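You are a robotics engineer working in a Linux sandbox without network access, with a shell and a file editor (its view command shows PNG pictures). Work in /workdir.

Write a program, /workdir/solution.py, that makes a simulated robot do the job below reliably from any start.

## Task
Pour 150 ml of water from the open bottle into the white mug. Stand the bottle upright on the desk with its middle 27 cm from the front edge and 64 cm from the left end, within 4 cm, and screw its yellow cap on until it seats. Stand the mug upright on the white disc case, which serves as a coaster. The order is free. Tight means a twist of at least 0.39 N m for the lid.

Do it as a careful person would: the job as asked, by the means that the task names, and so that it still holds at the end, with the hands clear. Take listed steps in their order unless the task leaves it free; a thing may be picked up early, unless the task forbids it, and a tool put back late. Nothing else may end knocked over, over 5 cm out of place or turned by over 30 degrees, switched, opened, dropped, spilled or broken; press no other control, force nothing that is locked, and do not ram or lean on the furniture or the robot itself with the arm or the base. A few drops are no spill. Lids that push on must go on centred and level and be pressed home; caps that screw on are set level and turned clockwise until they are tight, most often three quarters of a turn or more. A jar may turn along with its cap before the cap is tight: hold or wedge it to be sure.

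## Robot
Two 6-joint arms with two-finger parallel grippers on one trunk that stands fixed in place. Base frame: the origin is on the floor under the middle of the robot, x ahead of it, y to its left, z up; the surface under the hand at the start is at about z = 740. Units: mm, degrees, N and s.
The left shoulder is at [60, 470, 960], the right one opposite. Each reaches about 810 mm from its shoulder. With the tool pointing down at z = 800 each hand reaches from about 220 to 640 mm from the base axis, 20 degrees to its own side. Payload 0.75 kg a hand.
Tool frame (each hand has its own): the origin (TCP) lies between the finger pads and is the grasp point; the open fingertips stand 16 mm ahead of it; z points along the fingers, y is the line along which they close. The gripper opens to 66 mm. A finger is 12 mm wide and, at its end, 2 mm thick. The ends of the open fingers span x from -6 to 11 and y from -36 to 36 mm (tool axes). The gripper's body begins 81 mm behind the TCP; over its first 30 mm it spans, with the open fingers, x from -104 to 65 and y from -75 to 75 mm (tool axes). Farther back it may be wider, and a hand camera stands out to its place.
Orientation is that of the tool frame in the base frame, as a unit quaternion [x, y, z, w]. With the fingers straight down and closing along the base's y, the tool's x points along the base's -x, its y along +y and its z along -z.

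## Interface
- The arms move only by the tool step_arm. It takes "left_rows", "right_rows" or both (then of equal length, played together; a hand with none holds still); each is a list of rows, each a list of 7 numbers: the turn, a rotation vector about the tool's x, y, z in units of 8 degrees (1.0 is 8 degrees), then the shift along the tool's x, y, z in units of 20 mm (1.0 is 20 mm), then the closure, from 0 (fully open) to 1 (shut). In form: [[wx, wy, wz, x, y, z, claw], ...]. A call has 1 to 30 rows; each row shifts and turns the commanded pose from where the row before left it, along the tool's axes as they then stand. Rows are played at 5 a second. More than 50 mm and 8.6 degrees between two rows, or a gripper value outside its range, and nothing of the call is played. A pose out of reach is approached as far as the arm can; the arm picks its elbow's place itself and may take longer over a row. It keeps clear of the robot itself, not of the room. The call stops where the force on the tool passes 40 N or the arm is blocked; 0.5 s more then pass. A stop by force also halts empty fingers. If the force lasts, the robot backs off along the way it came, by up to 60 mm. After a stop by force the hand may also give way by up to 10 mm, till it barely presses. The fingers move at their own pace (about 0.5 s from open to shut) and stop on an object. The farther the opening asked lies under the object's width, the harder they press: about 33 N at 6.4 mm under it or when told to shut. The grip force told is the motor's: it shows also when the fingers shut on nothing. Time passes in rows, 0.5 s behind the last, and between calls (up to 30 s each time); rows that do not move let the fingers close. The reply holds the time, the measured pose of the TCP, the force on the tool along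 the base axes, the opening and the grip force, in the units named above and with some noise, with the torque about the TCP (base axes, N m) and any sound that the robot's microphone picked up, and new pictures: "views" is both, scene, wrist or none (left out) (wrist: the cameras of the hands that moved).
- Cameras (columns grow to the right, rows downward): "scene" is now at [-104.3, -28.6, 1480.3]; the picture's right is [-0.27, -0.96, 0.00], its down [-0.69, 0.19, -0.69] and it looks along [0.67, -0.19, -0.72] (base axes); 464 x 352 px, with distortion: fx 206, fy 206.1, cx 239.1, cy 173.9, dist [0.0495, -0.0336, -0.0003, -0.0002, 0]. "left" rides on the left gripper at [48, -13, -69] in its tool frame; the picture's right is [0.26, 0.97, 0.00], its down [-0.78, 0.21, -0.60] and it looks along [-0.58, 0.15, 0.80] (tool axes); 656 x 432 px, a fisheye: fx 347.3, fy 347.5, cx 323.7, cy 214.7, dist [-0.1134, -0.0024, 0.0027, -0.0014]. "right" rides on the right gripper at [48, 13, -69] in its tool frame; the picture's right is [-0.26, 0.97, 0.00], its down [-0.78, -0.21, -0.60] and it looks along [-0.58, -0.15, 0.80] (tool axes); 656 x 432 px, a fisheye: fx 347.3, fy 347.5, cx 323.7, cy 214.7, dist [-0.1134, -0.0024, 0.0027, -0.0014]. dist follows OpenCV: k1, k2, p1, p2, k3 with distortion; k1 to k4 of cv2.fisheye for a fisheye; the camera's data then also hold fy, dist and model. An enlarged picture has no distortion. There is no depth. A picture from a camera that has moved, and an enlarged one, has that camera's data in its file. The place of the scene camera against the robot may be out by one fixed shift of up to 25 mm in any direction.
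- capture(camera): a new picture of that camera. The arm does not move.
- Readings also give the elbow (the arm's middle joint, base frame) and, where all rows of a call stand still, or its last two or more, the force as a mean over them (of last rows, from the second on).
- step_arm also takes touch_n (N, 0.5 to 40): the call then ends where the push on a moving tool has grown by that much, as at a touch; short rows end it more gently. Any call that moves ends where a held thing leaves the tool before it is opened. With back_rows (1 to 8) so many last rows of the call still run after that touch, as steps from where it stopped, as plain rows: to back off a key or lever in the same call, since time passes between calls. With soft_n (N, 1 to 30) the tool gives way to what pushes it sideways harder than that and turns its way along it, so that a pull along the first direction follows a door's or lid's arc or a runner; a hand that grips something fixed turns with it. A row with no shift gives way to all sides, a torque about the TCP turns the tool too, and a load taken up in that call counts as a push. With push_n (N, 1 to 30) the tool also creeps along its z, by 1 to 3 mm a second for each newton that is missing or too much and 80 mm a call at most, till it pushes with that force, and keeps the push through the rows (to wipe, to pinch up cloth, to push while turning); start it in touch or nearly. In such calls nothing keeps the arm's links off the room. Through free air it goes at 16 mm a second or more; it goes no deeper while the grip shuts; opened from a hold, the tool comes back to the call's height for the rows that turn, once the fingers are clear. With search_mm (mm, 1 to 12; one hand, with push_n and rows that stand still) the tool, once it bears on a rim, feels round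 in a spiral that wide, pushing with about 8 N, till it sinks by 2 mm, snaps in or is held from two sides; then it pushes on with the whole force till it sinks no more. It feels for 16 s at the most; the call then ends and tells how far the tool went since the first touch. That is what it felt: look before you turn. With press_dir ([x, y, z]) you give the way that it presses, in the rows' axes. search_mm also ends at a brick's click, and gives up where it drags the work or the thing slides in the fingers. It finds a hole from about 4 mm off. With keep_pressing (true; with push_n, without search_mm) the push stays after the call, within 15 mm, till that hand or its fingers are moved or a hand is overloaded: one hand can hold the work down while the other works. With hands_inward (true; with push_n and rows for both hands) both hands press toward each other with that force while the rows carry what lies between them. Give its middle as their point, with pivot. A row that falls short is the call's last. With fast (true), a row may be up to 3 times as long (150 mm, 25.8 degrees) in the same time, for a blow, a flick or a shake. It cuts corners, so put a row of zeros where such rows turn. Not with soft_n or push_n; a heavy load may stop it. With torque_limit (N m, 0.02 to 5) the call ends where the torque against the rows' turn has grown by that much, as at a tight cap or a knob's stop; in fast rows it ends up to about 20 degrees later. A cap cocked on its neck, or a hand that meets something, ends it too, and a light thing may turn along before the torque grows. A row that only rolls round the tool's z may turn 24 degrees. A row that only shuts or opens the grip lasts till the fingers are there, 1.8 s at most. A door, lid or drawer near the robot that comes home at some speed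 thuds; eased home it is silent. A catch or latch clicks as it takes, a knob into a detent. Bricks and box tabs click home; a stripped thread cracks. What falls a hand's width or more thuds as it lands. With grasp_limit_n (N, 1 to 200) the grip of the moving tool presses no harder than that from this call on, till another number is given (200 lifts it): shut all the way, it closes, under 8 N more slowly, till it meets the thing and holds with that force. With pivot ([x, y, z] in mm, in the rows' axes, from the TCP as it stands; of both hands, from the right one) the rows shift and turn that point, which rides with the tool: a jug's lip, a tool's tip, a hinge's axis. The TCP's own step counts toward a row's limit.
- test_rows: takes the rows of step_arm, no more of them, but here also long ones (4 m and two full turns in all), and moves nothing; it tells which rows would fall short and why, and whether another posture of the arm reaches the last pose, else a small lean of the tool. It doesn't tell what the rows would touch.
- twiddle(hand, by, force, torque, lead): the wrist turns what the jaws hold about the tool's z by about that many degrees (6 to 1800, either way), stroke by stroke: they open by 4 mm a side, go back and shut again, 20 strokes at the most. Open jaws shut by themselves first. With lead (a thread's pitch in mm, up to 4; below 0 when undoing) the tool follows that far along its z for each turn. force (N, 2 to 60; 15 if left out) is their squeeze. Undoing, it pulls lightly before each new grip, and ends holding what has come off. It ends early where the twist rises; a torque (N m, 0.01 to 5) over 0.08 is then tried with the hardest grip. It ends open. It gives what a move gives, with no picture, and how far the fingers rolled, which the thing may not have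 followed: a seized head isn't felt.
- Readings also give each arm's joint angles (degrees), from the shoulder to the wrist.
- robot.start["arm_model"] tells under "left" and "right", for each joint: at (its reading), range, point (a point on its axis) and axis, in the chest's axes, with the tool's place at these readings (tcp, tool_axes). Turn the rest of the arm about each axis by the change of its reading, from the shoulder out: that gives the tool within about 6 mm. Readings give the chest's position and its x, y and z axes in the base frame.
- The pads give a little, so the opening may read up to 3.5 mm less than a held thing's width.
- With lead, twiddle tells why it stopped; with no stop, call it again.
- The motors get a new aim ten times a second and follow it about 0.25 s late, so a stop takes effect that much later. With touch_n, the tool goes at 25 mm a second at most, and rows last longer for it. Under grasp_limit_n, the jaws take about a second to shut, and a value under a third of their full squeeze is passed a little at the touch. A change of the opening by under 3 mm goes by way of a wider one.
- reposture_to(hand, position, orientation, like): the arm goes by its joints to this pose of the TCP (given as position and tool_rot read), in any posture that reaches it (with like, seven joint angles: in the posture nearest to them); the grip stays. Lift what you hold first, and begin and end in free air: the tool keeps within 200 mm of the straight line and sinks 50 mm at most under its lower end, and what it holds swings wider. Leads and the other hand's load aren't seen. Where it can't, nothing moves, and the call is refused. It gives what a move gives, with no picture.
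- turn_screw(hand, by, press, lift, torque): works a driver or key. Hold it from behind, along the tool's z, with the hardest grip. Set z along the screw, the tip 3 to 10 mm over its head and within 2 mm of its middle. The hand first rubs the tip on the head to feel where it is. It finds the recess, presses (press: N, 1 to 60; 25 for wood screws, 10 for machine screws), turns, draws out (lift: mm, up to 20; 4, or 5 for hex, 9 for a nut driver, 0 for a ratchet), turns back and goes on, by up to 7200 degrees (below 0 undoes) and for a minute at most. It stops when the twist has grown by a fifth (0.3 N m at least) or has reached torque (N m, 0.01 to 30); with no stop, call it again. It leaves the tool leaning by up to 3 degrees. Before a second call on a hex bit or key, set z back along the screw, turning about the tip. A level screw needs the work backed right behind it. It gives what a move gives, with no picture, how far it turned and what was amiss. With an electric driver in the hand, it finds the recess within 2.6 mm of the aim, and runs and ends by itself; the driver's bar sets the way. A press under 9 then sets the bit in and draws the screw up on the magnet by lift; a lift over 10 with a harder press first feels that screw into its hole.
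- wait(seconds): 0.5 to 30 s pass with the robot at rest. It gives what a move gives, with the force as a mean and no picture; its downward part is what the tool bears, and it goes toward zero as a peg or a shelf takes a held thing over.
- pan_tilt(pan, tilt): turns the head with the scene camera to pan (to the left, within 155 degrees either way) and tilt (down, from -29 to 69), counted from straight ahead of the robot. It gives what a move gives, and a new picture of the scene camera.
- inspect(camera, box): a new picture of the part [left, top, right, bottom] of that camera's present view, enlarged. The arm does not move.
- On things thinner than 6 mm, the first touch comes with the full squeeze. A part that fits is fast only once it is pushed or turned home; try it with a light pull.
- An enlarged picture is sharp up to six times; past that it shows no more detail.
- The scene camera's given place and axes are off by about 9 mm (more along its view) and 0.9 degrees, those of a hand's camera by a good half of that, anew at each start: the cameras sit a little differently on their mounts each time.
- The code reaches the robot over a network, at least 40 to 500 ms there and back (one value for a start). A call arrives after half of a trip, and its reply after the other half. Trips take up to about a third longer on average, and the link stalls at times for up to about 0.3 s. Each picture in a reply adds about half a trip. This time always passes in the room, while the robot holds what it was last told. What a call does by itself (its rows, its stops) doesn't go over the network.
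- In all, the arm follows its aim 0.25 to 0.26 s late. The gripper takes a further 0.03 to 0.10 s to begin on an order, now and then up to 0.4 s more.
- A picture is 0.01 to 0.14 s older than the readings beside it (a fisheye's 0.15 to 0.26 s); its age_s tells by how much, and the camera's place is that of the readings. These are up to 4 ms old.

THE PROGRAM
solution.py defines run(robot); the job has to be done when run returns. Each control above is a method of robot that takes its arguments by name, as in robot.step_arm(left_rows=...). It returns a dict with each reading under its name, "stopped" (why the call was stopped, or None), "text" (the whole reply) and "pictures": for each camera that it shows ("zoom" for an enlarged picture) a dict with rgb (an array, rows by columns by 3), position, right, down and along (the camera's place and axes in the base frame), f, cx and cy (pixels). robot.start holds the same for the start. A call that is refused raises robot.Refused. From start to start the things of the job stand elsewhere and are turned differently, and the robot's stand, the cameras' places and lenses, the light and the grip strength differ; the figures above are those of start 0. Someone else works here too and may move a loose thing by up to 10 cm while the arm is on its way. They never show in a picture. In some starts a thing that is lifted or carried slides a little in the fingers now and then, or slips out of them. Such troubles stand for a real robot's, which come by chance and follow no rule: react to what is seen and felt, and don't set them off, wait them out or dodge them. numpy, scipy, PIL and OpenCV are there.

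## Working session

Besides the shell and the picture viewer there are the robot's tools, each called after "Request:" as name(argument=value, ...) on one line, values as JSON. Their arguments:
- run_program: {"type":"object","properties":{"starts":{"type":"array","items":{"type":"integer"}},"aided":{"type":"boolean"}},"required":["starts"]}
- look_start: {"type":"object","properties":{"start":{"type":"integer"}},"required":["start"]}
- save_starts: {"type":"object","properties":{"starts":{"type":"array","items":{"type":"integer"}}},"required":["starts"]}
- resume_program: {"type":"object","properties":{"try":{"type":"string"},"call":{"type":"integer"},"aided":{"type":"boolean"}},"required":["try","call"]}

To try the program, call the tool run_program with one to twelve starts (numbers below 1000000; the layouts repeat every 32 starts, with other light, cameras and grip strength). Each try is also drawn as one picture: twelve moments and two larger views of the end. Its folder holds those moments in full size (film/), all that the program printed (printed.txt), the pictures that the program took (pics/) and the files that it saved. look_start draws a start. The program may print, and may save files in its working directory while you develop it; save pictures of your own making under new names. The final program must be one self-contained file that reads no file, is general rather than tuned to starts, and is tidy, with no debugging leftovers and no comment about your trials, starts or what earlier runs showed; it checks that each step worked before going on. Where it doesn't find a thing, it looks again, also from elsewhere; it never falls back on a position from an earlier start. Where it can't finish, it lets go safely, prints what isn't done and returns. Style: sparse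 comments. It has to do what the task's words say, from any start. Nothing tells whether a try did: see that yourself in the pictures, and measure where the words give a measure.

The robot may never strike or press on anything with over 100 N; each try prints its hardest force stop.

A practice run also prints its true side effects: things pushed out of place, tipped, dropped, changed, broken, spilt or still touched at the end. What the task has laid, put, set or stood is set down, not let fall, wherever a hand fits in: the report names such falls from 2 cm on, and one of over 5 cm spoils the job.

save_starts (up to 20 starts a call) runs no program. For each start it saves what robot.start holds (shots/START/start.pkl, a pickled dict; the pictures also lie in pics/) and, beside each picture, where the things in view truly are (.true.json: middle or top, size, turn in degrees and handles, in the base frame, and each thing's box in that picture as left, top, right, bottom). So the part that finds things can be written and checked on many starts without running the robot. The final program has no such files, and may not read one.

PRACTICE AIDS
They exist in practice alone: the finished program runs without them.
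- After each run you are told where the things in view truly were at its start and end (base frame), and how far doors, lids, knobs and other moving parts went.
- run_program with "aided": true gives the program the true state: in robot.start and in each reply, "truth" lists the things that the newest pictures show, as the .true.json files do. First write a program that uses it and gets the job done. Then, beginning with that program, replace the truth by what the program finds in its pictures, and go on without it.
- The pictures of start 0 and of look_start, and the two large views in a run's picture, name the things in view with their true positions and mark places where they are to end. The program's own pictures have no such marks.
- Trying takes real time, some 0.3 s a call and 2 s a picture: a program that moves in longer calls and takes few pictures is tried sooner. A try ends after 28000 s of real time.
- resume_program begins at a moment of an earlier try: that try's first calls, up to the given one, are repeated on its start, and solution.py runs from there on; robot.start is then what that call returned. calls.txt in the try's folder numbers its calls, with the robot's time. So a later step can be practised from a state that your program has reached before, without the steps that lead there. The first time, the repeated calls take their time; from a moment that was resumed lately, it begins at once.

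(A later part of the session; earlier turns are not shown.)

```bash
cd /workdir && cat job.py
```

```text
FROM_FRONT, FROM_LEFT = 270.0, 640.0
LEVEL = 4.5 + 150e3 / (np.pi * (MUG_R - MUG_WALL) ** 2)
REST_TILT, FIRST_TILT, RISE = 70.0, 83.3, 6.0  # degrees, and mm of level for each further degree
TIGHT, SEAT = 0.39, 7.0
GRIP_Z, CARRY = 100.0, 25.0
BOTTLE_WIDTH, WALL_WIDTH, CAP_WIDTH = (48, 65), (1.5, 14), (22, 35)


def stood(kind, found, eye, z):
    """Slides what was found along the line of sight until it stands at the height z."""
    half = (kind.low + kind.high) / 2 * found.up
    return Pose(on_level(eye, found.p + half, z + half[2]) - half, found.R, found.score)


def side_hold(bottle, heading, back=0.0, z=GRIP_Z, lean=80):
    plumb = upright(bottle.up)
    R = plumb @ attitude(heading, lean)
    return Pose(bottle.p + plumb @ (z * UP - back * along(heading)) - 2.5 * R[:, 0], R)


def side_way(bottle, heading):
    high = SAFE_Z - DESK_Z
    return [side_hold(bottle, heading, *stage)
            for stage in ((100, high, 90), (95, 120), (60, 170), (0, 170), (0, GRIP_Z), (0, high, 90))]


def rim_hold(mug, heading, side, lean, depth=20):
    plumb = upright(mug.up)
    run = depth * np.tan(np.radians(lean + 15))
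    sag = 35 - np.sqrt(35 ** 2 - (min(run, 55) / 2 + 4) ** 2)
    tip = (MUG_H - depth) * UP + side * (37 - sag / 2) * along(heading + 90) + (min(run, 55) / 2 - 3) * along(heading)
    R = plumb @ attitude(heading, lean)
    return Pose(mug.p + plumb @ tip - R @ [7.5, 0, 16], R)


def top_hold(top, up, heading, above=0.0):
    return Pose(top + (6 + above) * up, upright(up) @ attitude(heading, 0))


def route(start, end, centre, gap=145):
    """Points from start to end that bend round the centre."""
    a, r = bearing(start - centre), np.maximum([apart(start, centre), apart(end, centre)], gap)
    sweep = (bearing(end - centre) - a + 180) % 360 - 180
    bow = [centre + np.interp(t, [0, 1], r) * along(a + t * sweep) for t in np.linspace(0, 1, 6)]
    return [np.array([*p[:2], start[2]]) for p in bow + [end]]


Pinch = namedtuple("Pinch", "arm room cost first last side lean poses")


class Hold:
    """How the bottle sits in a hand."""

    def __init__(self, arm, bottle, heading):
        self.arm, self.heading = arm, heading
        self.plumb = turn(UP, -heading) @ upright(bottle.up) @ turn(UP, heading)
        self.inside = arm.pose.inverse() * Pose(bottle.p, turn(UP, heading) @ self.plumb)

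    def tool(self, waist, heading, tilt=0.0):
        R = turn(UP, heading) @ turn([1, 0, 0], tilt) @ self.plumb
        return Pose(waist + self.arm.bias - GRIP_Z * R[:, 2], R) * self.inside.inverse()

    def bottle(self):
        return (self.arm.pose * self.inside).moved(-self.arm.bias)

    def renew(self):
        self.arm.check_load()
        bottle = self.arm.see(BOTTLE, self.arm.pose * self.inside)
        self.inside = self.arm.pose.inverse() * bottle


class Job:
    def __init__(self, robot):
        self.robot, self.head = robot, Head(robot)
        self.arms = self.left, self.right = Arm(robot, "left"), Arm(robot, "right")
        self.desk, self.goal = DESK_Z, None
        self.at = {}
        self.level, self.capped, self.tight = 0.0, False, False

    # Places are kept as the scene camera sees them; arm.bias carries them over to an arm.

    def settle(self, kind, found, eye):
        raised = stood(kind, found, eye, self.desk + CASE[2])
        if kind is MUG and COASTER in self.at and apart(raised.p, self.at[COASTER].p) < CASE[0] / 2:
            return raised
        return stood(kind, found, eye, self.desk)

    def spot(self, kind, guess, span=0):
        view = self.head.look(guess([kind.low * UP, kind.high * UP]), kind.radius + span + 15)
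        if span:
            guess = best(view, kind.shapes[-1], guess, grid((span, 1.5), (span, 1.5), (0, 1)), 1.5)
        found = fit([view], kind.shapes[-1], guess, (30, 30, 30, 0.5, 0.5, 3 * (kind is COASTER)))
        log('   spot', kind.name, found.p, found.score)
        if kind is MUG:
            yaws = np.arange(0, 360, 4)
            found.R = turn(UP, yaws[handle_scores(view, Pose(found.p), yaws).argmax()])
        self.seen_z = found.p[2]
        return self.settle(kind, found, view.p)

    def overview(self, eye, span):
        middle = np.array([470, -50, self.desk])
        return eye.look(middle + grid((span - 40, span - 40), (span, span), (0, 1)), 20), middle

    def scan(self, kind, view, middle, span):
        found = Pose(middle)
        for guess in guesses(view, kind, middle, span):
            found = max(found, self.spot(kind, guess), key=lambda f: f.score)
            if found.score > kind.sure:
                break
        return found

    def find(self, *kinds, needed=True):
        missing = list(kinds)
        for pan, span in ((0, 260), (-25, 320), (25, 320))[:3 if needed else 1]:
            if pan:
                self.head.face(pan)
            view, middle = self.overview(self.head, span)
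            for kind in list(missing):
                found = self.scan(kind, view, middle, span)
                if found.score > kind.least:
                    self.at[kind] = found
                    missing.remove(kind)
            if pan:
                self.head.face()
            if not missing:
                return True
        if needed:
            for kind in missing:
                self.find_by_hand(kind)
        return needed

    def find_by_hand(self, kind):
        for arm in self.arms:
            arm.park()
            arm.go(Pose([300, 190 * arm.outward - 50, SAFE_Z + 40], attitude(-35 * arm.outward, 0)), rest=5)
            view, middle = self.overview(arm, 260)
            fits = [fit([view], kind.shapes[-1], guess, (30, 30, 30, 5, 5, 3 * (kind is COASTER)))
                    for guess in guesses(view, kind, middle + arm.bias, 260)]
            found = max(fits, key=lambda f: f.score)
            arm.park()
            if found.score > kind.least:
                self.at[kind] = Pose([*(found.p - arm.bias)[:2], self.desk], found.R)
                return
        raise Missed(f"the {kind.name} is nowhere to be seen")

    def recheck(self, *kinds):
        """Stops the step if one of these has been moved; an arm may hide it, so it has to show elsewhere."""
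        for kind in kinds:
            found = self.spot(kind, self.at[kind])
            if found.score < kind.sure:
                view, middle = self.overview(self.head, 260)
                found = self.scan(kind, view, self.at[kind].p, 130)
            if found.score > kind.sure and apart(found.p, self.at[kind].p) > 12:
                self.at[kind] = found
                raise Missed(f"the {kind.name} has been moved")

    def posts(self, arm, *kinds):
        return [np.r_[self.at[kind]([x, 0, top]) + arm.bias, r] for kind in kinds for x, top, r in kind.posts]

    def measure_desk(self):
        self.head.face()
        self.find(BOTTLE, MUG)
        heights = []
        for kind in (BOTTLE, MUG):
            self.spot(kind, self.at[kind])
            heights.append(self.seen_z)
        self.desk = np.clip(np.mean(heights), DESK_Z - 35, DESK_Z + 35)
        for arm in self.arms:
            arm.bias = (DESK_Z - self.desk) * UP
        self.find(BOTTLE, MUG, CAP)
        end, end_gap = self.desk_edge([430, 520], along(-90), 130, ((0, 48), (20, 48)))
        front, front_gap = self.desk_edge([130, -1050], along(0), 220, ((-45, 40), (-55, 42)))
        self.goal = self.at[CAP].p + (FROM_FRONT - front_gap) * front + (FROM_LEFT - end_gap) * end
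        log('desk', self.desk, 'goal', self.goal, 'from cap', self.goal - self.at[CAP].p)

    def desk_edge(self, near, inward, half, glances):
        """The edge's inward direction and its distance from the cap, both taken in one pose of the head."""
        middle, run = np.array([*near, self.desk]), half * np.cross(UP, inward)
        for glance in glances:
            self.head.face(*glance)
            cap = self.spot(CAP, self.at[CAP], 40)
            view = self.head.look([middle + a * run + b * inward for a, b in product((1, -1), (130, -130))], 10)
            edge = find_edge(view, middle, inward, half)
            self.head.face()
            if edge.score > 0.5 and cap.score > CAP.least:
                return inward, edge.local(cap.p) @ inward
        raise Missed("an edge of the desk isn't seen")

    def side_heading(self, arm, place, stages=slice(None), margin=0):
        bottle, posts = Pose(place + arm.bias), self.posts(arm, MUG)
        room, heading = max((arm.room(side_way(bottle, arm.radial(bottle.p) + a)[stages], posts) - abs(a) / 20,
                             arm.radial(bottle.p) + a) for a in range(-50, 51, 10))
        return heading if room > margin else None

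    def take_bottle(self, arm):
        heading = self.side_heading(arm, self.at[BOTTLE].p)
        check(heading is not None, f"the {arm.side} hand has no way to the bottle")
        bottle = Pose(self.at[BOTTLE].p + arm.bias)
        high, low = side_way(bottle, heading)[:2]
        arm.park(sideways=True)
        arm.open(66)
        arm.go(high)
        self.recheck(BOTTLE, MUG)
        arm.go(low, speed=25, rest=5)
        bottle = arm.see(BOTTLE, bottle, 40)
        arm.go(side_hold(bottle, heading, 60, 115), speed=10, within=4)
        bottle = arm.see(BOTTLE, bottle, 6)
        # The label fills the open jaws, so they go round the taper and slide down from there.
        arm.through([side_hold(bottle, heading, 60, 170), side_hold(bottle, heading, 0, 170)], speed=8, within=3)
        arm.go(side_hold(bottle, heading, 0, 138), speed=4, within=2)
        bottle = arm.see(BOTTLE, bottle)
        arm.go(side_hold(bottle, heading), speed=4, within=2)
        arm.close(BOTTLE_WIDTH, gently=True)
        held = arm.see(BOTTLE, bottle)
        found = self.spot(BOTTLE, self.at[BOTTLE], 30)
        arm.bias = held.p - (found if found.score > BOTTLE.least else self.at[BOTTLE]).p
        log('bias', arm.side, arm.bias); log_true(self.robot, 'bottle')
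        return Hold(arm, Pose(held.p, bottle.R), heading)

    def carry(self, hold, place, heading):
        arm = hold.arm
        if arm.way_back is None:
            arm.lift(CARRY)
            hold.renew()
        start = np.array([*hold.bottle().p[:2], self.desk + GRIP_Z + CARRY])
        points = route(start, place, self.at[MUG].p)
        headings = np.linspace(hold.heading, heading, len(points))
        arm.through([hold.tool(p, h) for p, h in zip(points, headings)], speed=12, spin=4, rest=3)
        hold.heading = heading
        hold.renew()
        log_true(self.robot, 'bottle')

    def put_bottle(self, hold, place):
        heading = self.side_heading(hold.arm, place, slice(4, 5))
        check(heading is not None, f"the {hold.arm.side} hand can't put the bottle down there")
        self.carry(hold, place, heading)
        hold.arm.go(hold.tool(place + (GRIP_Z + 15) * UP, hold.heading), speed=5, within=5)
        hold.arm.set_down()
        hold.arm.leave()
        log_true(self.robot, 'bottle')

    def free_place(self, near, gaps, suits):
        places = self.goal + grid((220, 10), (220, 10), (0, 1))
        places = places[(places[:, 0] < self.goal[0] + 45) & (places[:, 1] > self.goal[1] - 25)]
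        for place in places[np.argsort(apart(places, near))]:
            if (all(apart(place, self.at[kind].p) > gap for kind, gap in gaps.items() if kind in self.at)
                    and self.side_heading(self.right, place, margin=8) is not None and suits(place)):
                log('place', place, place - self.goal)
                return place
        raise Missed("there is no free place for the bottle")

    def pinches(self):
        """The ways to carry the mug to the case by its wall, leaving the bottle aside; the easiest first."""
        ways = []
        for arm, lean, side in product(self.arms, (15, 22, 30, 37, 44, 50, 55), (1, -1)):
            mug, seat = Pose(self.at[MUG].p + arm.bias), Pose(self.at[COASTER](CASE[2] * UP) + arm.bias)
            for a, b in product(range(-60, 61, 10), (-15, 0, 15)):
                first, last = arm.radial(mug.p) + a, arm.radial(seat.p) + b
                view = Pose(mug.p - 90 * along(first) + 200 * UP, attitude(first, 0.6 * lean - 8))
                pick, put = rim_hold(mug, first, side, lean), rim_hold(seat, last, side, lean)
                room = arm.room([view, pick, put, put.moved(60 * UP)])
                if room > 0:
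                    room = min(room, arm.room([pick], self.posts(arm, MUG)[1:]))
                    ways.append(Pinch(arm, room, lean / 10 + (abs(a) + abs(b)) / 25, first, last, side, lean,
                                      [view, *view.toward(pick, 4), *pick.toward(put, 4)]))
        return sorted(ways, key=lambda way: way.cost - way.room)

    def pinch_room(self, way, bottle):
        if apart(np.linspace(self.at[MUG].p, self.at[COASTER].p, 12), bottle).min() < 130:
            return -1
        posts = [np.r_[bottle + way.arm.bias + top * UP, r] for _, top, r in BOTTLE.posts]
        return min(way.room, way.arm.room(way.poses, posts))

    def plan_pinch(self, suits=lambda way: True):
        ways = [way._replace(room=self.pinch_room(way, self.at[BOTTLE].p)) for way in filter(suits, self.pinches())]
        way = min((way for way in ways if way.room > 2), key=lambda way: way.cost - way.room, default=None)
        log('pinch', way and (way.arm.side, *np.round(way[1:7])))
        return way

    def mug_seated(self):
        return COASTER in self.at and apart(self.at[MUG].p, self.at[COASTER].p) < 22

    def clear_way(self):
        self.find(CAP, needed=False)
        ways = self.pinches()[:40:8] if COASTER in self.at else None
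        place = self.free_place(self.goal, {MUG: 175, COASTER: 175, CAP: 85},
                                lambda p: ways is None or any(self.pinch_room(way, p) > 0.7 * way.room for way in ways))
        self.put_bottle(self.take_bottle(self.right), place)
        self.find(COASTER, BOTTLE, MUG)

    def seat_mug(self):
        if not self.mug_seated():
            self.find(COASTER, needed=False)
        self.find(BOTTLE, MUG)
        if self.mug_seated():
            return
        way = COASTER in self.at and self.plan_pinch()
        if not way:
            self.clear_way()
            way = self.plan_pinch()
            check(way, "neither hand has a way to the mug")
        arm, first, view = way.arm, way.first, way.poses[0]
        arm.park()
        arm.open(44)
        arm.go(Pose([*view.p[:2], SAFE_Z], view.R))
        self.recheck(BOTTLE)
        arm.go(view, speed=25, rest=5)
        mug = arm.see(MUG, Pose(self.at[MUG].p + arm.bias), 45)
        arm.bias = mug.p - self.at[MUG].p
        way = self.plan_pinch(lambda other: other.arm is arm and abs(other.first - first) < 15)
        check(way, f"the {arm.side} hand has no way to the mug")
        arm.go(rim_hold(mug, way.first, way.side, way.lean).moved(50 * UP), speed=15, spin=5, within=3)
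        mug = arm.see(MUG, mug, 10)
        arm.go(rim_hold(mug, way.first, way.side, way.lean), speed=6, within=3)
        arm.close(WALL_WIDTH)
        log_true(self.robot, 'mug')
        pick, spin = arm.goal, turn(UP, way.last - way.first)
        put = Pose(mug.p + self.at[COASTER](CASE[2] * UP) - self.at[MUG].p + spin @ (pick.p - mug.p), spin @ pick.R)
        arm.lift(put.p[2] - pick.p[2] + 20)
        log_true(self.robot, 'mug')
        arm.go(put.moved(20 * UP), speed=10, spin=3, within=4)
        arm.check_load()
        log_true(self.robot, 'mug')
        arm.set_down()
        arm.leave()
        log_true(self.robot, 'mug', 'disc case')
        self.find(MUG)
        self.recheck(COASTER)
        check(self.mug_seated(), "the mug isn't on the middle of the case")

    def workable(self, place, margin):
        """Whether the left hand can hold the bottle there while the right one works on its top."""
        above = top_hold(place + self.right.bias + CROWN * UP, UP, self.right.radial(place), 45)
        return self.right.room([above]) > margin and self.side_heading(self.left, place, margin=margin) is not None

    def station(self):
        return self.free_place(self.right.shoulder, {MUG: 160, CAP: 160}, lambda place: self.workable(place, 10))

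    def watch_pour(self, hold):
        """How far the bottle's ring and tilt are from what the arm reads, and the level in the mug, if it shows."""
        hold.arm.check_load()
        guess, mug = hold.bottle(), self.at[MUG]
        view = self.head.look([guess(LABEL_LOW * UP), guess(MOUTH * UP), mug(MUG_H * UP)], 45)
        bottle = best(view, bottle_shape, guess, grid((36, 1.5), (36, 1.5), (0, 1)), 1.5)
        bottle = fit([view], bottle_shape, bottle, (10, 10, 10, 4, 4, 0), (6, 4, 3, 2, 1.2, 0.8))
        ring = on_level(view.p, bottle(RING_LOW * UP), guess(RING_LOW * UP)[2])
        rim = fit([view], mug_shape, mug, (10, 10, 10, 0.5, 0.5, 0))
        level, score = waterline(view, rim)
        log('watch', bottle.score, 'ring off', ring - guess(RING_LOW * UP), 'tilt', float(np.degrees(np.arccos(guess.up[2]))), float(np.degrees(np.arccos(bottle.up[2]))), 'rim', rim.score, rim.p - mug.p, 'level', level, score); log_true(self.robot, 'bottle')
        check(rim.score > 0.3 and apart(rim(MUG_H * UP), mug(MUG_H * UP)) < 15, "the mug has been moved")
        check(bottle.score > 0.15, "the bottle isn't seen over the mug")
        skew = np.degrees(np.arccos(bottle.up[2])) - REST_TILT
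        return ring - guess(RING_LOW * UP), skew, level if score > 0.35 else None

    def pour(self):
        if self.level > LEVEL - 4:
            return
        self.find(BOTTLE, MUG, CAP)
        station, arm, mug = self.station(), self.right, self.at[MUG].p
        heading = bearing(mug - self.head.view.p) + 40
        hold = self.take_bottle(arm)
        self.carry(hold, mug + 150 * along(heading + 90), heading)
        self.recheck(MUG)
        drift = np.zeros(3)

        def poised(tilt):
            reach = np.interp(tilt, [45, 70], [146, 119])
            return hold.tool(mug - drift + reach * along(heading + 90) + (MUG_H + 32) * UP, heading, tilt)

        arm.through([poised(tilt) for tilt in (0, 25, 45, 58)], speed=8, spin=3, within=6)
        drift = self.watch_pour(hold)[0]
        arm.go(poised(REST_TILT), speed=4, spin=1.5, within=5)
        # The level shows only while nothing flows, so the water goes in by doses, each at a steeper tilt.
        tilt, way_back = None, arm.way_back
        for _ in range(12):
            arm.way_back = list(way_back)
            seen, skew, level = self.watch_pour(hold)
            self.level = level or self.level
            if self.level > LEVEL - 1.3 or level is None and tilt and tilt + skew > FIRST_TILT + 2:
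                break
            if apart(seen, drift) > 4:
                drift = seen
                arm.go(poised(REST_TILT), speed=4, within=5)
                continue
            tilt = FIRST_TILT - skew if tilt is None else tilt + ((LEVEL - 1.3 - level) / RISE if level else 1.2)
            arm.go(poised(77), spin=2)
            arm.go(poised(tilt), spin=0.5, rest=15)
            log('dose', tilt, float(np.degrees(np.arccos(hold.bottle().up[2])))); log_true(self.robot, 'bottle')
            arm.go(poised(REST_TILT), spin=3, rest=8)
        arm.through([poised(tilt) for tilt in (45, 25, 0)], speed=8, spin=3)
        hold.renew()
        self.put_bottle(hold, station)
        self.gauge()
        check(self.level > LEVEL - 4, "there is too little water in the mug")

    def gauge(self):
        view = self.head.look([self.at[MUG](MUG_H * UP)], 55)
        level, score = waterline(view, fit([view], mug_shape, self.at[MUG], (10, 10, 10, 0.5, 0.5, 0)))
        log('gauge', level, score)
        if score > 0.35:
            self.level = level

    def take_top(self, kind, thing, heights, span):
        """Closes the right hand on the cap from above."""
        arm, heading = self.right, bearing(-self.right.goal.R[:, 0])
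        for above in heights:
            arm.go(top_hold(thing(kind.high * UP), thing.up, heading, above), speed=above / 5, within=1 + above / 20)
            thing, span = arm.see(kind, thing, span, 3), 5
        arm.go(top_hold(thing(kind.high * UP), thing.up, heading, 1), speed=3, within=1.5)
        arm.close(CAP_WIDTH)
        return thing

    def hover(self, kind, roll):
        arm, place = self.right, self.at[kind].p + self.right.bias
        arm.park()
        arm.open(48)
        arm.go(Pose([*place[:2], SAFE_Z - 30], attitude(arm.radial(place), 0)))
        self.recheck(kind)
        arm.roll_by(roll, spin=8)
        return Pose(place)

    def take_cap(self):
        """Lifts the cap; gives its rim in the tool's frame, and the desk's height and normal as this arm has them."""
        arm = self.right
        cap = self.at[CAP](CAP_H * UP) + arm.bias
        other = self.left.pose(HAND[:, :3]) - self.left.bias + arm.bias
        posts = self.posts(arm, BOTTLE, MUG) + list(np.c_[other + np.outer(HAND[:, 3], UP), HAND[:, 3]])
        rooms = {roll: arm.room([top_hold(cap, UP, arm.radial(cap) - roll)], posts) for roll in range(-150, 121, 30)}
        roll = max(rooms, key=lambda roll: min(rooms[roll], 10) - roll / 100)
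        log('cap rooms', roll, np.round(list(rooms.values())))
        check(rooms[roll] > -6, "the right hand has no way to the cap")
        cap = self.take_top(CAP, self.hover(CAP, roll), (75, 35, 15), 40)
        log_true(self.robot, 'lid')
        cap = arm.see(CAP, cap, 4, 3)
        rim = arm.pose.local(cap.p)
        arm.lift(CARRY)
        return rim, cap.p[2], cap.up, roll

    def set_cap(self):
        arm = self.right
        rim, floor, up, roll = self.take_cap()
        neck = Pose([*(self.at[BOTTLE].p + arm.bias)[:2], floor], upright(up))
        R = upright(up) @ attitude(arm.radial(neck.p) - roll, 0)

        def over(gap):
            return Pose(neck((MOUTH + gap) * UP) - R @ rim, R)

        arm.go(Pose([*arm.goal.p[:2], over(45).p[2]], arm.goal.R), speed=18, within=8)
        arm.go(over(40), speed=18, within=5)
        arm.check_load()
        held = arm.see(CAP, arm.pose * Pose(rim, turn([1, 0, 0], 180)), 4)
        log('rim', rim, arm.pose.local(held.p))
        rim = arm.pose.local(held.p)
        for gap, span in ((30, 30), (14, 5), (5, 4)):
            neck = stood(NECK, arm.see(NECK, neck, span, 1), arm.eye.p, floor)
            arm.go(over(gap), speed=3, within=1 + gap / 15)
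            log_true(self.robot, 'lid', 'bottle')
        arm.check_load()
        neck = stood(NECK, arm.see(NECK, neck, 4, 1), arm.eye.p, floor)
        seat = over(-SEAT)
        arm.sink(seat)
        log('sunk', arm.pose.p - seat.p); log_true(self.robot, 'lid', 'bottle')
        check(arm.pose.p[2] < seat.p[2] + 3, "the cap doesn't go onto the neck")
        return neck, rim

    def screw(self, neck, pivot):
        arm, turned = self.right, 0
        for _ in range(4):
            twists = []
            while arm.roll < 150:
                rise = twists[-1] - min(twists[0], 0.15) if twists else 0
                step = 4 if rise > 0.15 else 10 if turned > 190 or self.capped else 25
                arm.roll_by(step, pivot, spin=5)
                arm.check_load()
                turned += step
                twists.append(arm.twist)
                log('twist', turned, float(twists[-1])); log_true(self.robot, 'lid', 'bottle')
                rise = np.array(twists) - min(twists[0], 0.15)
                check(self.capped or turned > 130 or rise[-1] < 0.3, "the cap jams")
                if rise[-1] > 1.35 * TIGHT or len(rise) > 4 and rise[-4:].min() > 1.08 * TIGHT:
                    self.capped, arm.way_back = True, None
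                    return
            self.capped = True
            arm.open()
            arm.go(Pose(arm.pose.p + 25 * UP, arm.goal.R), speed=5, within=3)
            arm.roll_by(-150 - arm.roll, spin=8)
            neck, pivot = self.take_top(TOP, neck, (25, 15), 8), (0, 0, 0)
        raise Missed("the cap doesn't get tight")

    def close_bottle(self):
        if self.tight:
            return
        self.find(BOTTLE, MUG)
        place = self.at[BOTTLE].p
        if self.capped and self.spot(TOP, self.at[BOTTLE]).score < TOP.sure:
            self.capped = False
        if not self.capped:
            self.find(CAP)
        if not self.workable(place, 0) or not self.capped and apart(place, self.at[CAP].p) < 140:
            station = self.station()
            self.put_bottle(self.take_bottle(self.right), station)
            self.find(BOTTLE)
        hold = self.take_bottle(self.left)
        if self.capped:
            self.screw(self.take_top(TOP, self.hover(BOTTLE, -150), (45, 25, 15), 25), (0, 0, 0))
        else:
            self.screw(*self.set_cap())
        self.right.leave()
        self.tight = True
        log_true(self.robot, 'lid', 'bottle')
        self.put_bottle(hold, self.goal)
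        self.find(BOTTLE); self.spot(TOP, self.at[BOTTLE])

    def stand_bottle(self):
        self.find(BOTTLE, MUG)
        if apart(self.at[BOTTLE].p, self.goal) > 18:
            arm = self.left if self.side_heading(self.right, self.at[BOTTLE].p) is None else self.right
            self.put_bottle(self.take_bottle(arm), self.goal)
            self.find(BOTTLE)
            check(apart(self.at[BOTTLE].p, self.goal) < 18, "the bottle stands off its place")

    def set_up(self):
        for arm in self.arms:
            arm.calibrate()
        self.measure_desk()

    def let_go(self):
        for arm in (self.right, self.left):
            for _ in range(3):
                try:
                    arm.leave()
                    break
                except (Missed, self.robot.Refused) as trouble:
                    print(f"withdrawing the {arm.side} hand: {trouble}")
                    arm.way_back = None

    def attempt(self, step):
        for _ in range(TRIES):
            try:
                log('=====', step.__name__)
                step()
                return True
            except (Missed, self.robot.Refused) as trouble:
                print(f"{step.__name__}: {trouble}")
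                log('MISSED', trouble); log_true(self.robot, 'lid', 'bottle', 'mug')
                self.let_go()
        return False


TRIES = 2


def run(robot):
    robot = Tape(robot, *TAPE)
    job = Job(robot)
    steps = [(job.set_up, "finding the things"), (job.seat_mug, "standing the mug on the case"),
             (job.pour, "pouring the water"), (job.close_bottle, "screwing the cap on"),
             (job.stand_bottle, "standing the bottle in its place")]
    for i, (step, _) in enumerate(steps):
        if not job.attempt(step):
            print("Not done:", "; ".join(what for _, what in steps[i:]))
            return
    print(f"Done, with about {(job.level - 4.5) * np.pi * (MUG_R - MUG_WALL) ** 2 / 1e3:.0f} ml in the mug.")
```

```bash
cd /workdir && cat arm.py dbg.py
```

```text
def enlarge(robot, camera, view, points, margin):
    points = np.asarray(points, float).reshape(-1, 3)
    uv = view.pixel((points[:, None] + margin * np.vstack([np.eye(3), -np.eye(3)])).reshape(-1, 3))
    size = np.array(view.rgb.shape[1::-1], float)
    half = np.clip(np.ptp(uv, axis=0), size / 6, size) / 2
    mid = np.clip((uv.min(0) + uv.max(0)) / 2, half, size - half)
    return View(robot.inspect(camera=camera, box=[float(x) for x in (*(mid - half), *(mid + half))])["pictures"]["zoom"])


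class Head:
    def __init__(self, robot):
        self.robot = robot
        self.view = None

    def face(self, pan=0, tilt=48):
        self.view = View(self.robot.pan_tilt(pan=pan, tilt=tilt)["pictures"]["scene"])

    def look(self, points, margin):
        view = enlarge(self.robot, "scene", self.view, points, margin)
        keep(view)
        return view


DESK_Z, SAFE_Z = 740.0, 1055.0
STAND_FRONT, STAND_TOP = 170.0, 835.0
# balls (x, y, z, radius) that enclose the open hand, in tool axes
HAND = np.array([[2, 35, 8, 8], [2, -35, 8, 8], [0, 45, -30, 18], [0, -45, -30, 18], [0, 55, -75, 25], [0, -55, -75, 25],
                 [0, 55, -105, 25], [0, -55, -105, 25], [45, 0, -85, 25], [-80, 0, -100, 28], [-40, 0, -110, 35],
                 [0, 0, -120, 50], [0, 0, -160, 45], [0, 0, -200, 50]], float)


class Arm:
    def __init__(self, robot, side):
        self.robot, self.side = robot, side
        self.outward = 1 if side == "left" else -1
        model = robot.start["arm_model"][side]
        joints = np.array([model["point"][i] for i in (1, 3, 5)] + [model["tcp"]]) + robot.start["chest position"]
        self.shoulder, self.links = joints[0], np.linalg.norm(np.diff(joints, axis=0), axis=1)
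        self.take(robot.start)
        self.aim = self.goal = self.pose
        self.claw, self.opening = 0.0, 66
        self.lens = robot.start["pictures"][side]
        view = View(self.lens)
        self.told = self.mount = self.pose.inverse() * Pose(view.p, view.R)
        self.bias = np.zeros(3)
        self.parked = None
        self.way_back = None

    def take(self, reply):
        s = self.side
        self.reply = reply
        self.pose = Pose(reply[s + "_position"], Rot.from_quat(reply[s + "_tool_rot"]).as_matrix())
        self.roll = reply[s + "_joint angles"][-1]
        self.width = reply[s + "_width"]
        self.twist = -np.array(reply[s + "_ft_torque"]) @ self.pose.up
        self.push = reply[s + "_ft_force"][2]
        return reply

    @property
    def eye(self):
        return self.pose * self.mount

    def radial(self, p):
        return bearing(p - self.shoulder)

    def wrist(self, pose):
        return pose.p - self.links[2] * pose.up - self.shoulder

    def posture(self, pose):
        """Balls round the hand and forearm, and the degrees left before the arm is stretched, folded or singular."""
        wrist = self.wrist(pose)
        fold = np.degrees(np.arccos(min(np.linalg.norm(wrist) / self.links[:2].sum(), 1)))
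        slope = np.degrees(np.arctan2(np.hypot(*wrist[:2]), wrist[2]))
        forearm = np.sin(np.radians(slope + fold)) * along(bearing(wrist)) + np.cos(np.radians(slope + fold)) * UP
        bend = np.degrees(np.arccos(np.clip(forearm @ pose.up, -1, 1)))
        balls = np.r_[np.c_[pose(HAND[:, :3]), HAND[:, 3]],
                      [[*(self.shoulder + wrist - back * forearm), 42] for back in (50, 100, 150, 200)]]
        return balls, min(fold - 12, 66 - fold, 78 - slope + fold, (bend - 12) / 2, 120 - bend)

    def room(self, poses, posts=()):
        """The least margin along these poses, in mm or fifths of a degree; below zero they won't do."""
        balls, ease = map(np.array, zip(*map(self.posture, poses)))
        gaps = [np.maximum(balls[..., 0] - STAND_FRONT, balls[..., 2] - STAND_TOP)]
        gaps += [np.maximum(apart(balls[..., :3], post[:3]) - post[3], balls[..., 2] - post[2]) for post in posts]
        return min((np.array(gaps) - balls[..., 3]).min() - 8, 5 * ease.min(), 20)

    def play(self, poses, rest=0, **options):
        rows, last = [], self.aim
        for pose in poses:
            rows.append([*(rotvec(last.R.T @ pose.R) / 8), *(last.local(pose.p) / 20), self.claw])
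            last = pose
        rows = np.array(rows + [[0] * 6 + [self.claw]] * rest).tolist()
        for i in range(0, len(rows), 30):
            reply = self.take(self.robot.step_arm(**{self.side + "_rows": rows[i:i + 30]}, **options))
            stopped = reply["stopped"] or next((key for key in reply if "out of reach" in key), None)
            log_move(self)
            if stopped:
                self.aim = self.goal = self.pose
                raise Missed(f"the {self.side} arm stopped: {stopped}")
        self.aim = last

    def through(self, poses, speed=35, spin=7, rest=0, within=None):
        """Moves by the poses, keeping the lead that the command needs over the soft joints."""
        shift, twist = self.aim.p - self.goal.p, self.aim.R @ self.goal.R.T
        steps = [self.aim]
        for pose in poses:
            a, b = steps[-1], Pose(pose.p + shift, twist @ pose.R)
            rows = max(1, np.linalg.norm(b.p - a.p) / speed, np.linalg.norm(rotvec(b.R @ a.R.T)) / spin)
            steps += a.toward(b, int(np.ceil(rows)))
        self.parked, self.goal = None, poses[-1]
        if self.way_back is not None:
            self.way_back += poses
        self.play(steps[1:], max(rest, 2 if within else 0))
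        if within:
            self.trim(within)

    def go(self, pose, **options):
        self.through([pose], **options)

    def trim(self, within):
        for _ in range(6):
            d, w = self.goal.p - self.pose.p, rotvec(self.goal.R @ self.pose.R.T)
            if np.linalg.norm(d * [1, 1, 0.5]) < within and np.linalg.norm(w) < 0.5 + 0.4 * within:
                break
            aim = Pose(self.aim.p + np.clip(d * [0.8, 0.8, 0.6], -8, 8), spun(np.clip(0.6 * w, -2, 2)) @ self.aim.R)
            if np.linalg.norm(aim.p - self.goal.p) > 40:
                break
            self.play([aim], 2)

    def roll_by(self, angle, pivot=(0, 0, 0), **options):
        centre, back = self.goal * Pose(pivot), Pose(pivot).inverse()
        self.through([centre * Pose([0, 0, 0], turn(UP, angle * t / 3)) * back for t in (1, 2, 3)], **options)

    def park(self, sideways=False):
        if self.parked is not sideways:
            if sideways:
                heading = -8 * self.outward
                pose = Pose(self.shoulder + 460 * along(heading) + 100 * UP, attitude(heading, 90))
            else:
                pose = Pose(self.shoulder + 340 * along(0) + 140 * UP, attitude(0, 0))
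            self.take(self.robot.reposture_to(hand=self.side, position=pose.p.tolist(), like=[0, 20, 0, 100, 0, 0, 0],
                                              orientation=Rot.from_matrix(pose.R).as_quat().tolist()))
            self.aim = self.goal = pose
            self.parked = sideways
            log_move(self)

    def open(self, opening=None):
        self.opening = opening or self.opening
        self.claw, self.way_back = 1 - self.opening / 66, None
        self.play([], 4)

    def close(self, widths, gently=False):
        self.claw, self.widths = 1.0, widths
        if gently:
            self.play([], 6, grasp_limit_n=8)
        self.play([], 5, grasp_limit_n=200)
        check(self.holds(), f"the {self.side} hand's grip missed")

    def holds(self):
        return self.claw == 1 and self.widths[0] < self.width < self.widths[1]

    def lift(self, height):
        self.way_back = [self.goal.moved(height * UP)]
        self.go(self.goal.moved(height * UP), speed=6, within=4)
        self.check_load()

    def check_load(self):
        check(self.holds(), f"the {self.side} hand lost what it held")

    def press(self, force, rows, **options):
        self.play([], rows, push_n=force, press_dir=(self.aim.R.T @ -UP).tolist(), **options)
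        self.aim = self.goal = self.pose

    def sink(self, seat):
        """Lowers the tool in small steps that steer it sideways, until it bears lightly or is down at the seat."""
        self.goal, deepest = seat, self.aim.p[2] - (self.pose.p[2] - seat.p[2]) - 22
        for _ in range(20):
            d, w = seat.p - self.pose.p, rotvec(seat.R @ self.pose.R.T)
            if d[2] > -1.2 or self.aim.p[2] < deepest or self.push > 20:
                break
            down = 2.5 * (apart(d, 0) < 1.2 or d[2] > -SEAT - 1)
            self.play([Pose(self.aim.p + np.clip(0.6 * d, -1.5, 1.5) * [1, 1, 0] - down * UP, spun(0.4 * w) @ self.aim.R)], 2)
        self.play([self.aim.moved(-3 * UP)], 2)

    def set_down(self):
        self.press(4, 18)
        self.way_back = None

    def leave(self):
        """Puts back what is still carried, lets go and withdraws upward."""
        if self.parked is not None:
            return
        if self.way_back and self.holds():
            for pose in self.way_back[::-1]:
                self.go(pose, speed=10, spin=4, within=6)
            self.set_down()
        self.open()
        sideways = bool(self.goal.up[2] > -0.4)
        height = max(SAFE_Z - self.goal.p[2], 0)
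        way = [self.goal.moved(min(h, height) * UP) for h in (40, 80, height)]
        if sideways:
            way[-1].R = attitude(bearing(self.goal.up), 90)
        for pose in way:
            while np.linalg.norm(self.wrist(pose)) > 590:
                pose.p -= 2 * along(self.radial(pose.p))
        self.through(way[:2], speed=5)
        self.go(way[2], speed=15)
        self.park(sideways)

    def look(self, points, margin):
        view = View(self.lens)
        view.p, view.R = self.eye.p, self.eye.R
        view = enlarge(self.robot, self.side, view, points, margin)
        self.pose = Pose(view.p, view.R) * self.told.inverse()
        view.p, view.R = self.eye.p, self.eye.R
        keep(view, self)
        return view

    def see(self, kind, guess, span=0, tilt=6):
        ends = guess([kind.low * UP, kind.high * UP])
        view, g = self.look(ends, kind.radius + span), kind.grain
        if span:
            guess = best(view, kind.shapes[0], guess, sight_grid(view, ends.mean(0), span, g, 0.7 * span, 3 * g), g)
        for shape in kind.shapes:
            guess = fit([view], shape, guess, (30, 30, 30, tilt, tilt, 0), g * np.array([2.5, 2, 1.5, 1, 0.6, 0.4]))
        log('   see', kind.name, guess.p, guess.up[:2] * 57.3, guess.score, 'in tool', self.pose.local(guess(kind.high * UP)))
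        check(guess.score > 0.6 * kind.least, f"the {self.side} hand's camera lost sight of the {kind.name}")
        return guess

    def calibrate(self):
        """Finds the camera's true mount from the fingertips, seen against the bare desk."""
        for x, y, heading in ((280, 400, 80), (290, 350, 100), (300, 300, 60)):
            low = Pose([x, y * self.outward, DESK_Z + 100], attitude(-heading * self.outward, 0))
            self.through([Pose([*low.p[:2], SAFE_Z], low.R), low], speed=45, spin=8, rest=5)
            view, shape = self.look(self.pose([[0, 42, 10], [0, -42, 10]]), 14), finger_shape(self.width)
            found = best(view, shape, self.pose, grid((16, 1.2), (16, 1.2), (16, 2)) @ view.R.T, 1.2)
            found = fit([view], shape, found, (9, 9, 9, 0.5, 0.5, 0.5), (2, 1.5, 1, 0.6, 0.4))
            log('calib', self.side, found.score, (found.inverse() * Pose(view.p, view.R)).p - self.told.p)
            self.go(Pose([*low.p[:2], SAFE_Z], low.R), speed=45)
            if found.score > 0.7:
                self.mount = found.inverse() * Pose(view.p, view.R)
                break
        self.park()


import json, pickle
np.set_printoptions(precision=1, suppress=True, linewidth=250)
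_n = [0]
def log(*a):
    with open('log.txt', 'a') as f:
        print(*[round(x, 2) if isinstance(x, float) else x for x in a], file=f)
def keep(view, arm=None):
    _n[0] += 1
    view.n = _n[0]
    with open('v%03d.pkl' % _n[0], 'wb') as f:
        pickle.dump(dict(png=cv2.imencode('.png', view.rgb)[1], p=view.p, R=view.R, K=view.K, model=view.model, dist=view.dist, side=arm and arm.side, tool=arm and (arm.pose.p, arm.pose.R, arm.width)), f)
    log('  view', _n[0], arm and arm.side)
def true(r):
    return {t['name']: np.array(t['centre']) for t in r['truth'] if 'centre' in t}
import os
class Tape:
    def __init__(s, robot, src=None, upto=0):
        s.robot, s.src, s.upto, s.n = robot, src and '/workdir/runs/' + src, upto, 0
        s.Refused = robot.Refused if robot else KeyError
        os.makedirs('tape', exist_ok=True)
        s.start = s.io('start', lambda: robot.start)
    def io(s, name, f):
        code = lambda r, g: {**r, 'pictures': {k: {**p, 'rgb': g(p['rgb'])} for k, p in (r.get('pictures') or {}).items()}}
        if s.src and s.n <= s.upto:
            was, r = pickle.load(open(f'{s.src}/tape/{s.n:03d}.pkl', 'rb'))
            assert was == name, (s.n, was, name)
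            out = code(r, lambda b: cv2.imdecode(b, 1))
        else:
            out = f(); r = code(out, lambda a: cv2.imencode('.png', a)[1])
        pickle.dump((name, r), open(f'tape/{s.n:03d}.pkl', 'wb'))
        Tape.n = s.n; s.n += 1
        return out
    def __getattr__(s, name):
        return lambda **k: s.io(name, lambda: getattr(s.robot, name)(**k))
def tru(r, *names):
    for t in r.get('truth', []):
        if any(n in t['name'] for n in names): log('   TRUE', *t.values())
def said(r):
    skip=('time_s','left_','right_','chest','head pan','left joints allow','right joints allow')
    return ' | '.join(l for l in r['text'].split('\n') if l.strip() and not l.startswith(skip))
def log_move(a):
    r=a.reply
    log(a.side, '#%d'%getattr(Tape,'n',0), 't', r['time_s'], 'goal', a.goal.p, 'err', a.pose.p - a.goal.p, rotvec(a.pose.R @ a.goal.R.T), 'F', np.array(r[a.side+'_ft_force']).round(), 'q', np.array(r[a.side+'_joint angles'])[[0,1,3,4,5,6]].round(), 'w', a.width, said(r))
def log_true(robot,*names):
    if 'truth' in robot.start: tru(robot.capture(camera='scene'),*names)
TAPE=()
```

```bash
cd /workdir && cat lib0.py per.py
```

```text
from collections import namedtuple
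from itertools import product

import cv2
import numpy as np
from scipy.spatial.transform import Rotation as Rot

UP = np.array([0.0, 0.0, 1.0])


class Missed(Exception):
    pass


def check(ok, trouble):
    if not ok:
        raise Missed(trouble)


def unit(v):
    v = np.asarray(v, float)
    return v / np.linalg.norm(v, axis=-1, keepdims=True)


def turn(axis, deg):
    return Rot.from_rotvec(unit(axis) * np.radians(deg)).as_matrix()


def spun(w):
    return Rot.from_rotvec(w, degrees=True).as_matrix()


def rotvec(R):
    return Rot.from_matrix(R).as_rotvec(degrees=True)


def upright(up):
    return spun(np.degrees(np.cross(UP, up)))


def bearing(v):
    return np.degrees(np.arctan2(v[1], v[0]))


def apart(a, b):
    return np.linalg.norm((np.asarray(a) - b)[..., :2], axis=-1)


def on_level(eye, through, z):
    return eye + (through - eye) * (z - eye[2]) / (through[2] - eye[2])


def attitude(heading, lean, roll=0.0):
    down = np.diag([-1.0, 1.0, -1.0])
    return turn(UP, heading) @ turn([0, 1, 0], -lean) @ down @ turn(UP, roll)


class View:
    def __init__(self, pic):
        self.rgb = pic.get("rgb")
        self.p = np.array(pic["position"], float)
        self.R = Rot.from_matrix(np.array([pic["right"], pic["down"], pic["along"]], float).T).as_matrix()
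        self.K = np.array([[pic["f"], 0, pic["cx"]], [0, pic.get("fy", pic["f"]), pic["cy"]], [0, 0, 1.0]])
        self.model = pic.get("model")
        self.dist = np.array(pic.get("dist", np.zeros(5)), float)
        self.cache = {}

    def blurred(self, sigma):
        sigma = round(sigma, 1)
        if sigma not in self.cache:
            if 0 not in self.cache:
                self.cache[0] = channels(self.rgb)
            self.cache[sigma] = cv2.GaussianBlur(self.cache[0], (0, 0), sigma)
        return self.cache[sigma]

    def shows(self, uv):
        return (uv > 2).all(-1) & (uv < np.array(self.rgb.shape[1::-1]) - 3).all(-1)

    def scale(self, p):
        return np.sqrt(abs(np.linalg.det(self.pixel(p + self.across(p)) - self.pixel(p))))

    def across(self, p):
        z = unit(p - self.p)
        x = unit(np.cross(self.R[:, 1], z))
        return np.array([x, np.cross(z, x)])

    def pixel(self, P):
        P = np.asarray(P, float)
        c = (P.reshape(-1, 3) - self.p) @ self.R
        d = self.dist
        if self.model == "fisheye":
            r = np.maximum(np.hypot(c[:, 0], c[:, 1]), 1e-9)
            t = np.arctan2(r, c[:, 2])
            t2 = np.minimum(t * t, 2.2)
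            xy = c[:, :2] * (t * (1 + t2 * (d[0] + t2 * (d[1] + t2 * (d[2] + t2 * d[3])))) / r)[:, None]
        else:
            xy = c[:, :2] / np.maximum(c[:, 2:], 1e-6)
            r2 = np.minimum((xy ** 2).sum(1, keepdims=True), 2.5)
            xy = xy * (1 + r2 * (d[0] + r2 * d[1]))
        return (xy * np.diag(self.K)[:2] + self.K[:2, 2]).reshape(P.shape[:-1] + (2,))




# posts: upright cylinders (x, top, radius) that the hands keep clear of
Kind = namedtuple("Kind", "name shapes low high radius grain least sure posts")
BOTTLE = Kind("bottle", (label_shape, bottle_shape), 60, 205, 35, 2.0, 0.3, 0.42, ((0, 150, 33), (0, 185, 26), (0, 220, 17)))
MUG = Kind("mug", (rim_shape, mug_shape), 0, 95, 45, 2.0, 0.4, 0.55, ((0, 95, 40), (50, 84, 9), (66, 80, 12)))
COASTER = Kind("disc case", (case_shape,), 0, 10, 95, 2.0, 0.42, 0.56, ())
CAP = Kind("cap", (cap_shape,), 0, 13, 22, 1.5, 0.48, 0.6, ((0, 13, 16),))
NECK = Kind("bottle's neck", (collar_shape,), 198, 202, 22, 0.8, 0.35, 0.5, ())
TOP = Kind("cap on the bottle", (crown_shape,), 198, 218, 22, 1.5, 0.4, 0.6, ())


def best(view, shape, pose, shifts, step):
    score = search(view, shape, pose, shifts, step)
    return Pose(pose.p + shifts[score.argmax()], pose.R, score.max())


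def find_edge(view, mid, inward, half):
    run = half * np.cross(UP, inward)
    shape = lambda eye: line(-run, run, inward, LIGHT, 60)
    shifts = grid((130, 2)) * inward
    found = max((best(view, shape, Pose(mid, turn(UP, a)), shifts, 3) for a in range(-12, 13)), key=lambda f: f.score)
    return fit([view], shape, found, (5, 5, 0, 0, 0, 1), (4, 3))


def case_guesses(view, middle, span):
    light = view.blurred(0.5)[..., LIGHT]
    lines = np.clip(cv2.morphologyEx(light, cv2.MORPH_BLACKHAT, np.ones((5, 5))) / 0.25, 0, 1)
    dark = np.float32(light < np.percentile(light, 75) - 0.45)
    maps = cv2.GaussianBlur(np.dstack([lines, dark]), (0, 0), 0.8)
    steps = np.arange(-span - 90, span + 90, 2.0)
    cells = np.stack(np.broadcast_arrays(steps[:, None], steps, CASE[2]), -1)
    a, b = (CASE[:2] / 4).round().astype(int) * 2
    border = np.zeros((a + 9, b + 9), np.float32)
    border[:], border[3:-3, 3:-3], border[6:-6, 6:-6], border[9:-9, 9:-9] = -0.5, 1, -0.5, 0
    found = []
    for yaw in range(-90, 90, 3):
        frame = Pose(middle, turn(UP, yaw))
        top = sample(maps, view.pixel(frame(cells)))
        score = cv2.filter2D(top[..., 0], -1, border) / (6 * (a + b)) - 0.5 * cv2.blur(top[..., 1], (b, a))
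        score[apart(cells, 0) > span] = -1
        for _ in range(3):
            cell = cells.reshape(-1, 3)[score.argmax()]
            found.append(Pose(frame(cell - CASE[2] * UP), frame.R, score.max()))
            score[apart(cells, cell) < 20] = -1
    return distinct(found, 5)


def distinct(found, n):
    kept = []
    for pose in sorted(found, key=lambda f: -f.score):
        if len(kept) < n and all(apart(pose.p, k.p) > 15 for k in kept):
            kept.append(pose)
    return kept


def guesses(view, kind, middle, span):
    if kind is COASTER:
        return case_guesses(view, middle, span)
    shifts = grid((span, 2.5), (span, 2.5), (0, 1))
    score = search(view, kind.shapes[-1] if kind is BOTTLE else kind.shapes[0], Pose(middle), shifts, 2.5)
    return distinct([Pose(middle + shifts[i], score=score[i]) for i in np.argsort(score)[-200:]], 3)


def handle_scores(view, mug, yaws):
    a = np.radians(np.linspace(-55, 80, 16))
    middle, run = np.c_[44 + 27 * np.cos(a), 0 * a, 51 + 27 * np.sin(a)], np.c_[-np.sin(a), 0 * a, np.cos(a)]
    img = view.blurred(max(0.9 * view.scale(mug.p), 0.7))
    read = lambda P: sample(img, view.pixel(mug(P)))[..., [LIGHT, ANY]]
    eye = mug.local(view.p)
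    glaze = np.median(read(arc(MUG_R - 1.5, MUG_H, 0, 180, (1, 0), 0)[:, :3]), axis=0)
    scores = []
    for yaw in yaws:
        C, T = middle @ turn(UP, yaw).T, run @ turn(UP, yaw).T
        n = unit(np.cross(T, C - eye))
        path = C[:, None] + np.arange(2, 90, 3)[:, None] * unit(eye - C)[:, None]
        open_view = ~((np.hypot(path[..., 0], path[..., 1]) < MUG_R + 3) & (path[..., 2] < MUG_H + 3)).any(1)
        step = [np.abs(read(C + s * 7.5 * n) - read(C + s * 3.5 * n)) @ [1, 2] for s in (1, -1)]
        rough = np.abs(read(C + 3 * T) - read(C - 3 * T)) @ [1, 2]
        alike = np.exp(-(((read(C) - glaze) / [0.5, 0.06]) ** 2).sum(1))
        evidence = np.clip((np.sqrt(step[0] * step[1]) - rough) / 0.1, -0.3, 1) * alike
        scores.append((evidence * open_view).sum() / len(a) + 0.15 * (1 - open_view.mean()))
    return np.array(scores)


def waterline(view, mug):
    eye = mug.local(view.p)
    heights = np.arange(4, MUG_H - 8, 0.5)
    wall = arc(MUG_R - MUG_WALL, 0, np.arctan2(-eye[1], -eye[0]), 55, (1, 0), 0, 56)[:, :3] + heights[:, None, None] * UP
    gate = wall + (eye - wall) * (MUG_H - wall[..., 2:]) / (eye[2] - wall[..., 2:])
    c = sample(view.blurred(0.8), view.pixel(mug(wall)))
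    seen = np.hypot(gate[..., 0], gate[..., 1]) < MUG_R - MUG_WALL - 1.5
    step = c[:-5] - c[5:]
    vote = np.minimum(np.clip(step[..., ANY] / 0.04, -1, 1), np.clip(-step[..., LIGHT] / 0.06, -1, 1)) * seen[:-5]
    score = vote.sum(1) / np.maximum(seen[:-5].sum(1), 20)
    near = np.abs(np.arange(len(score)) - score.argmax()) <= 4
    weight = np.maximum(score - 0.5 * score.max(), 1e-9) * near
    return (heights[:-5] + 1.25) @ weight / weight.sum(), score.max()
```

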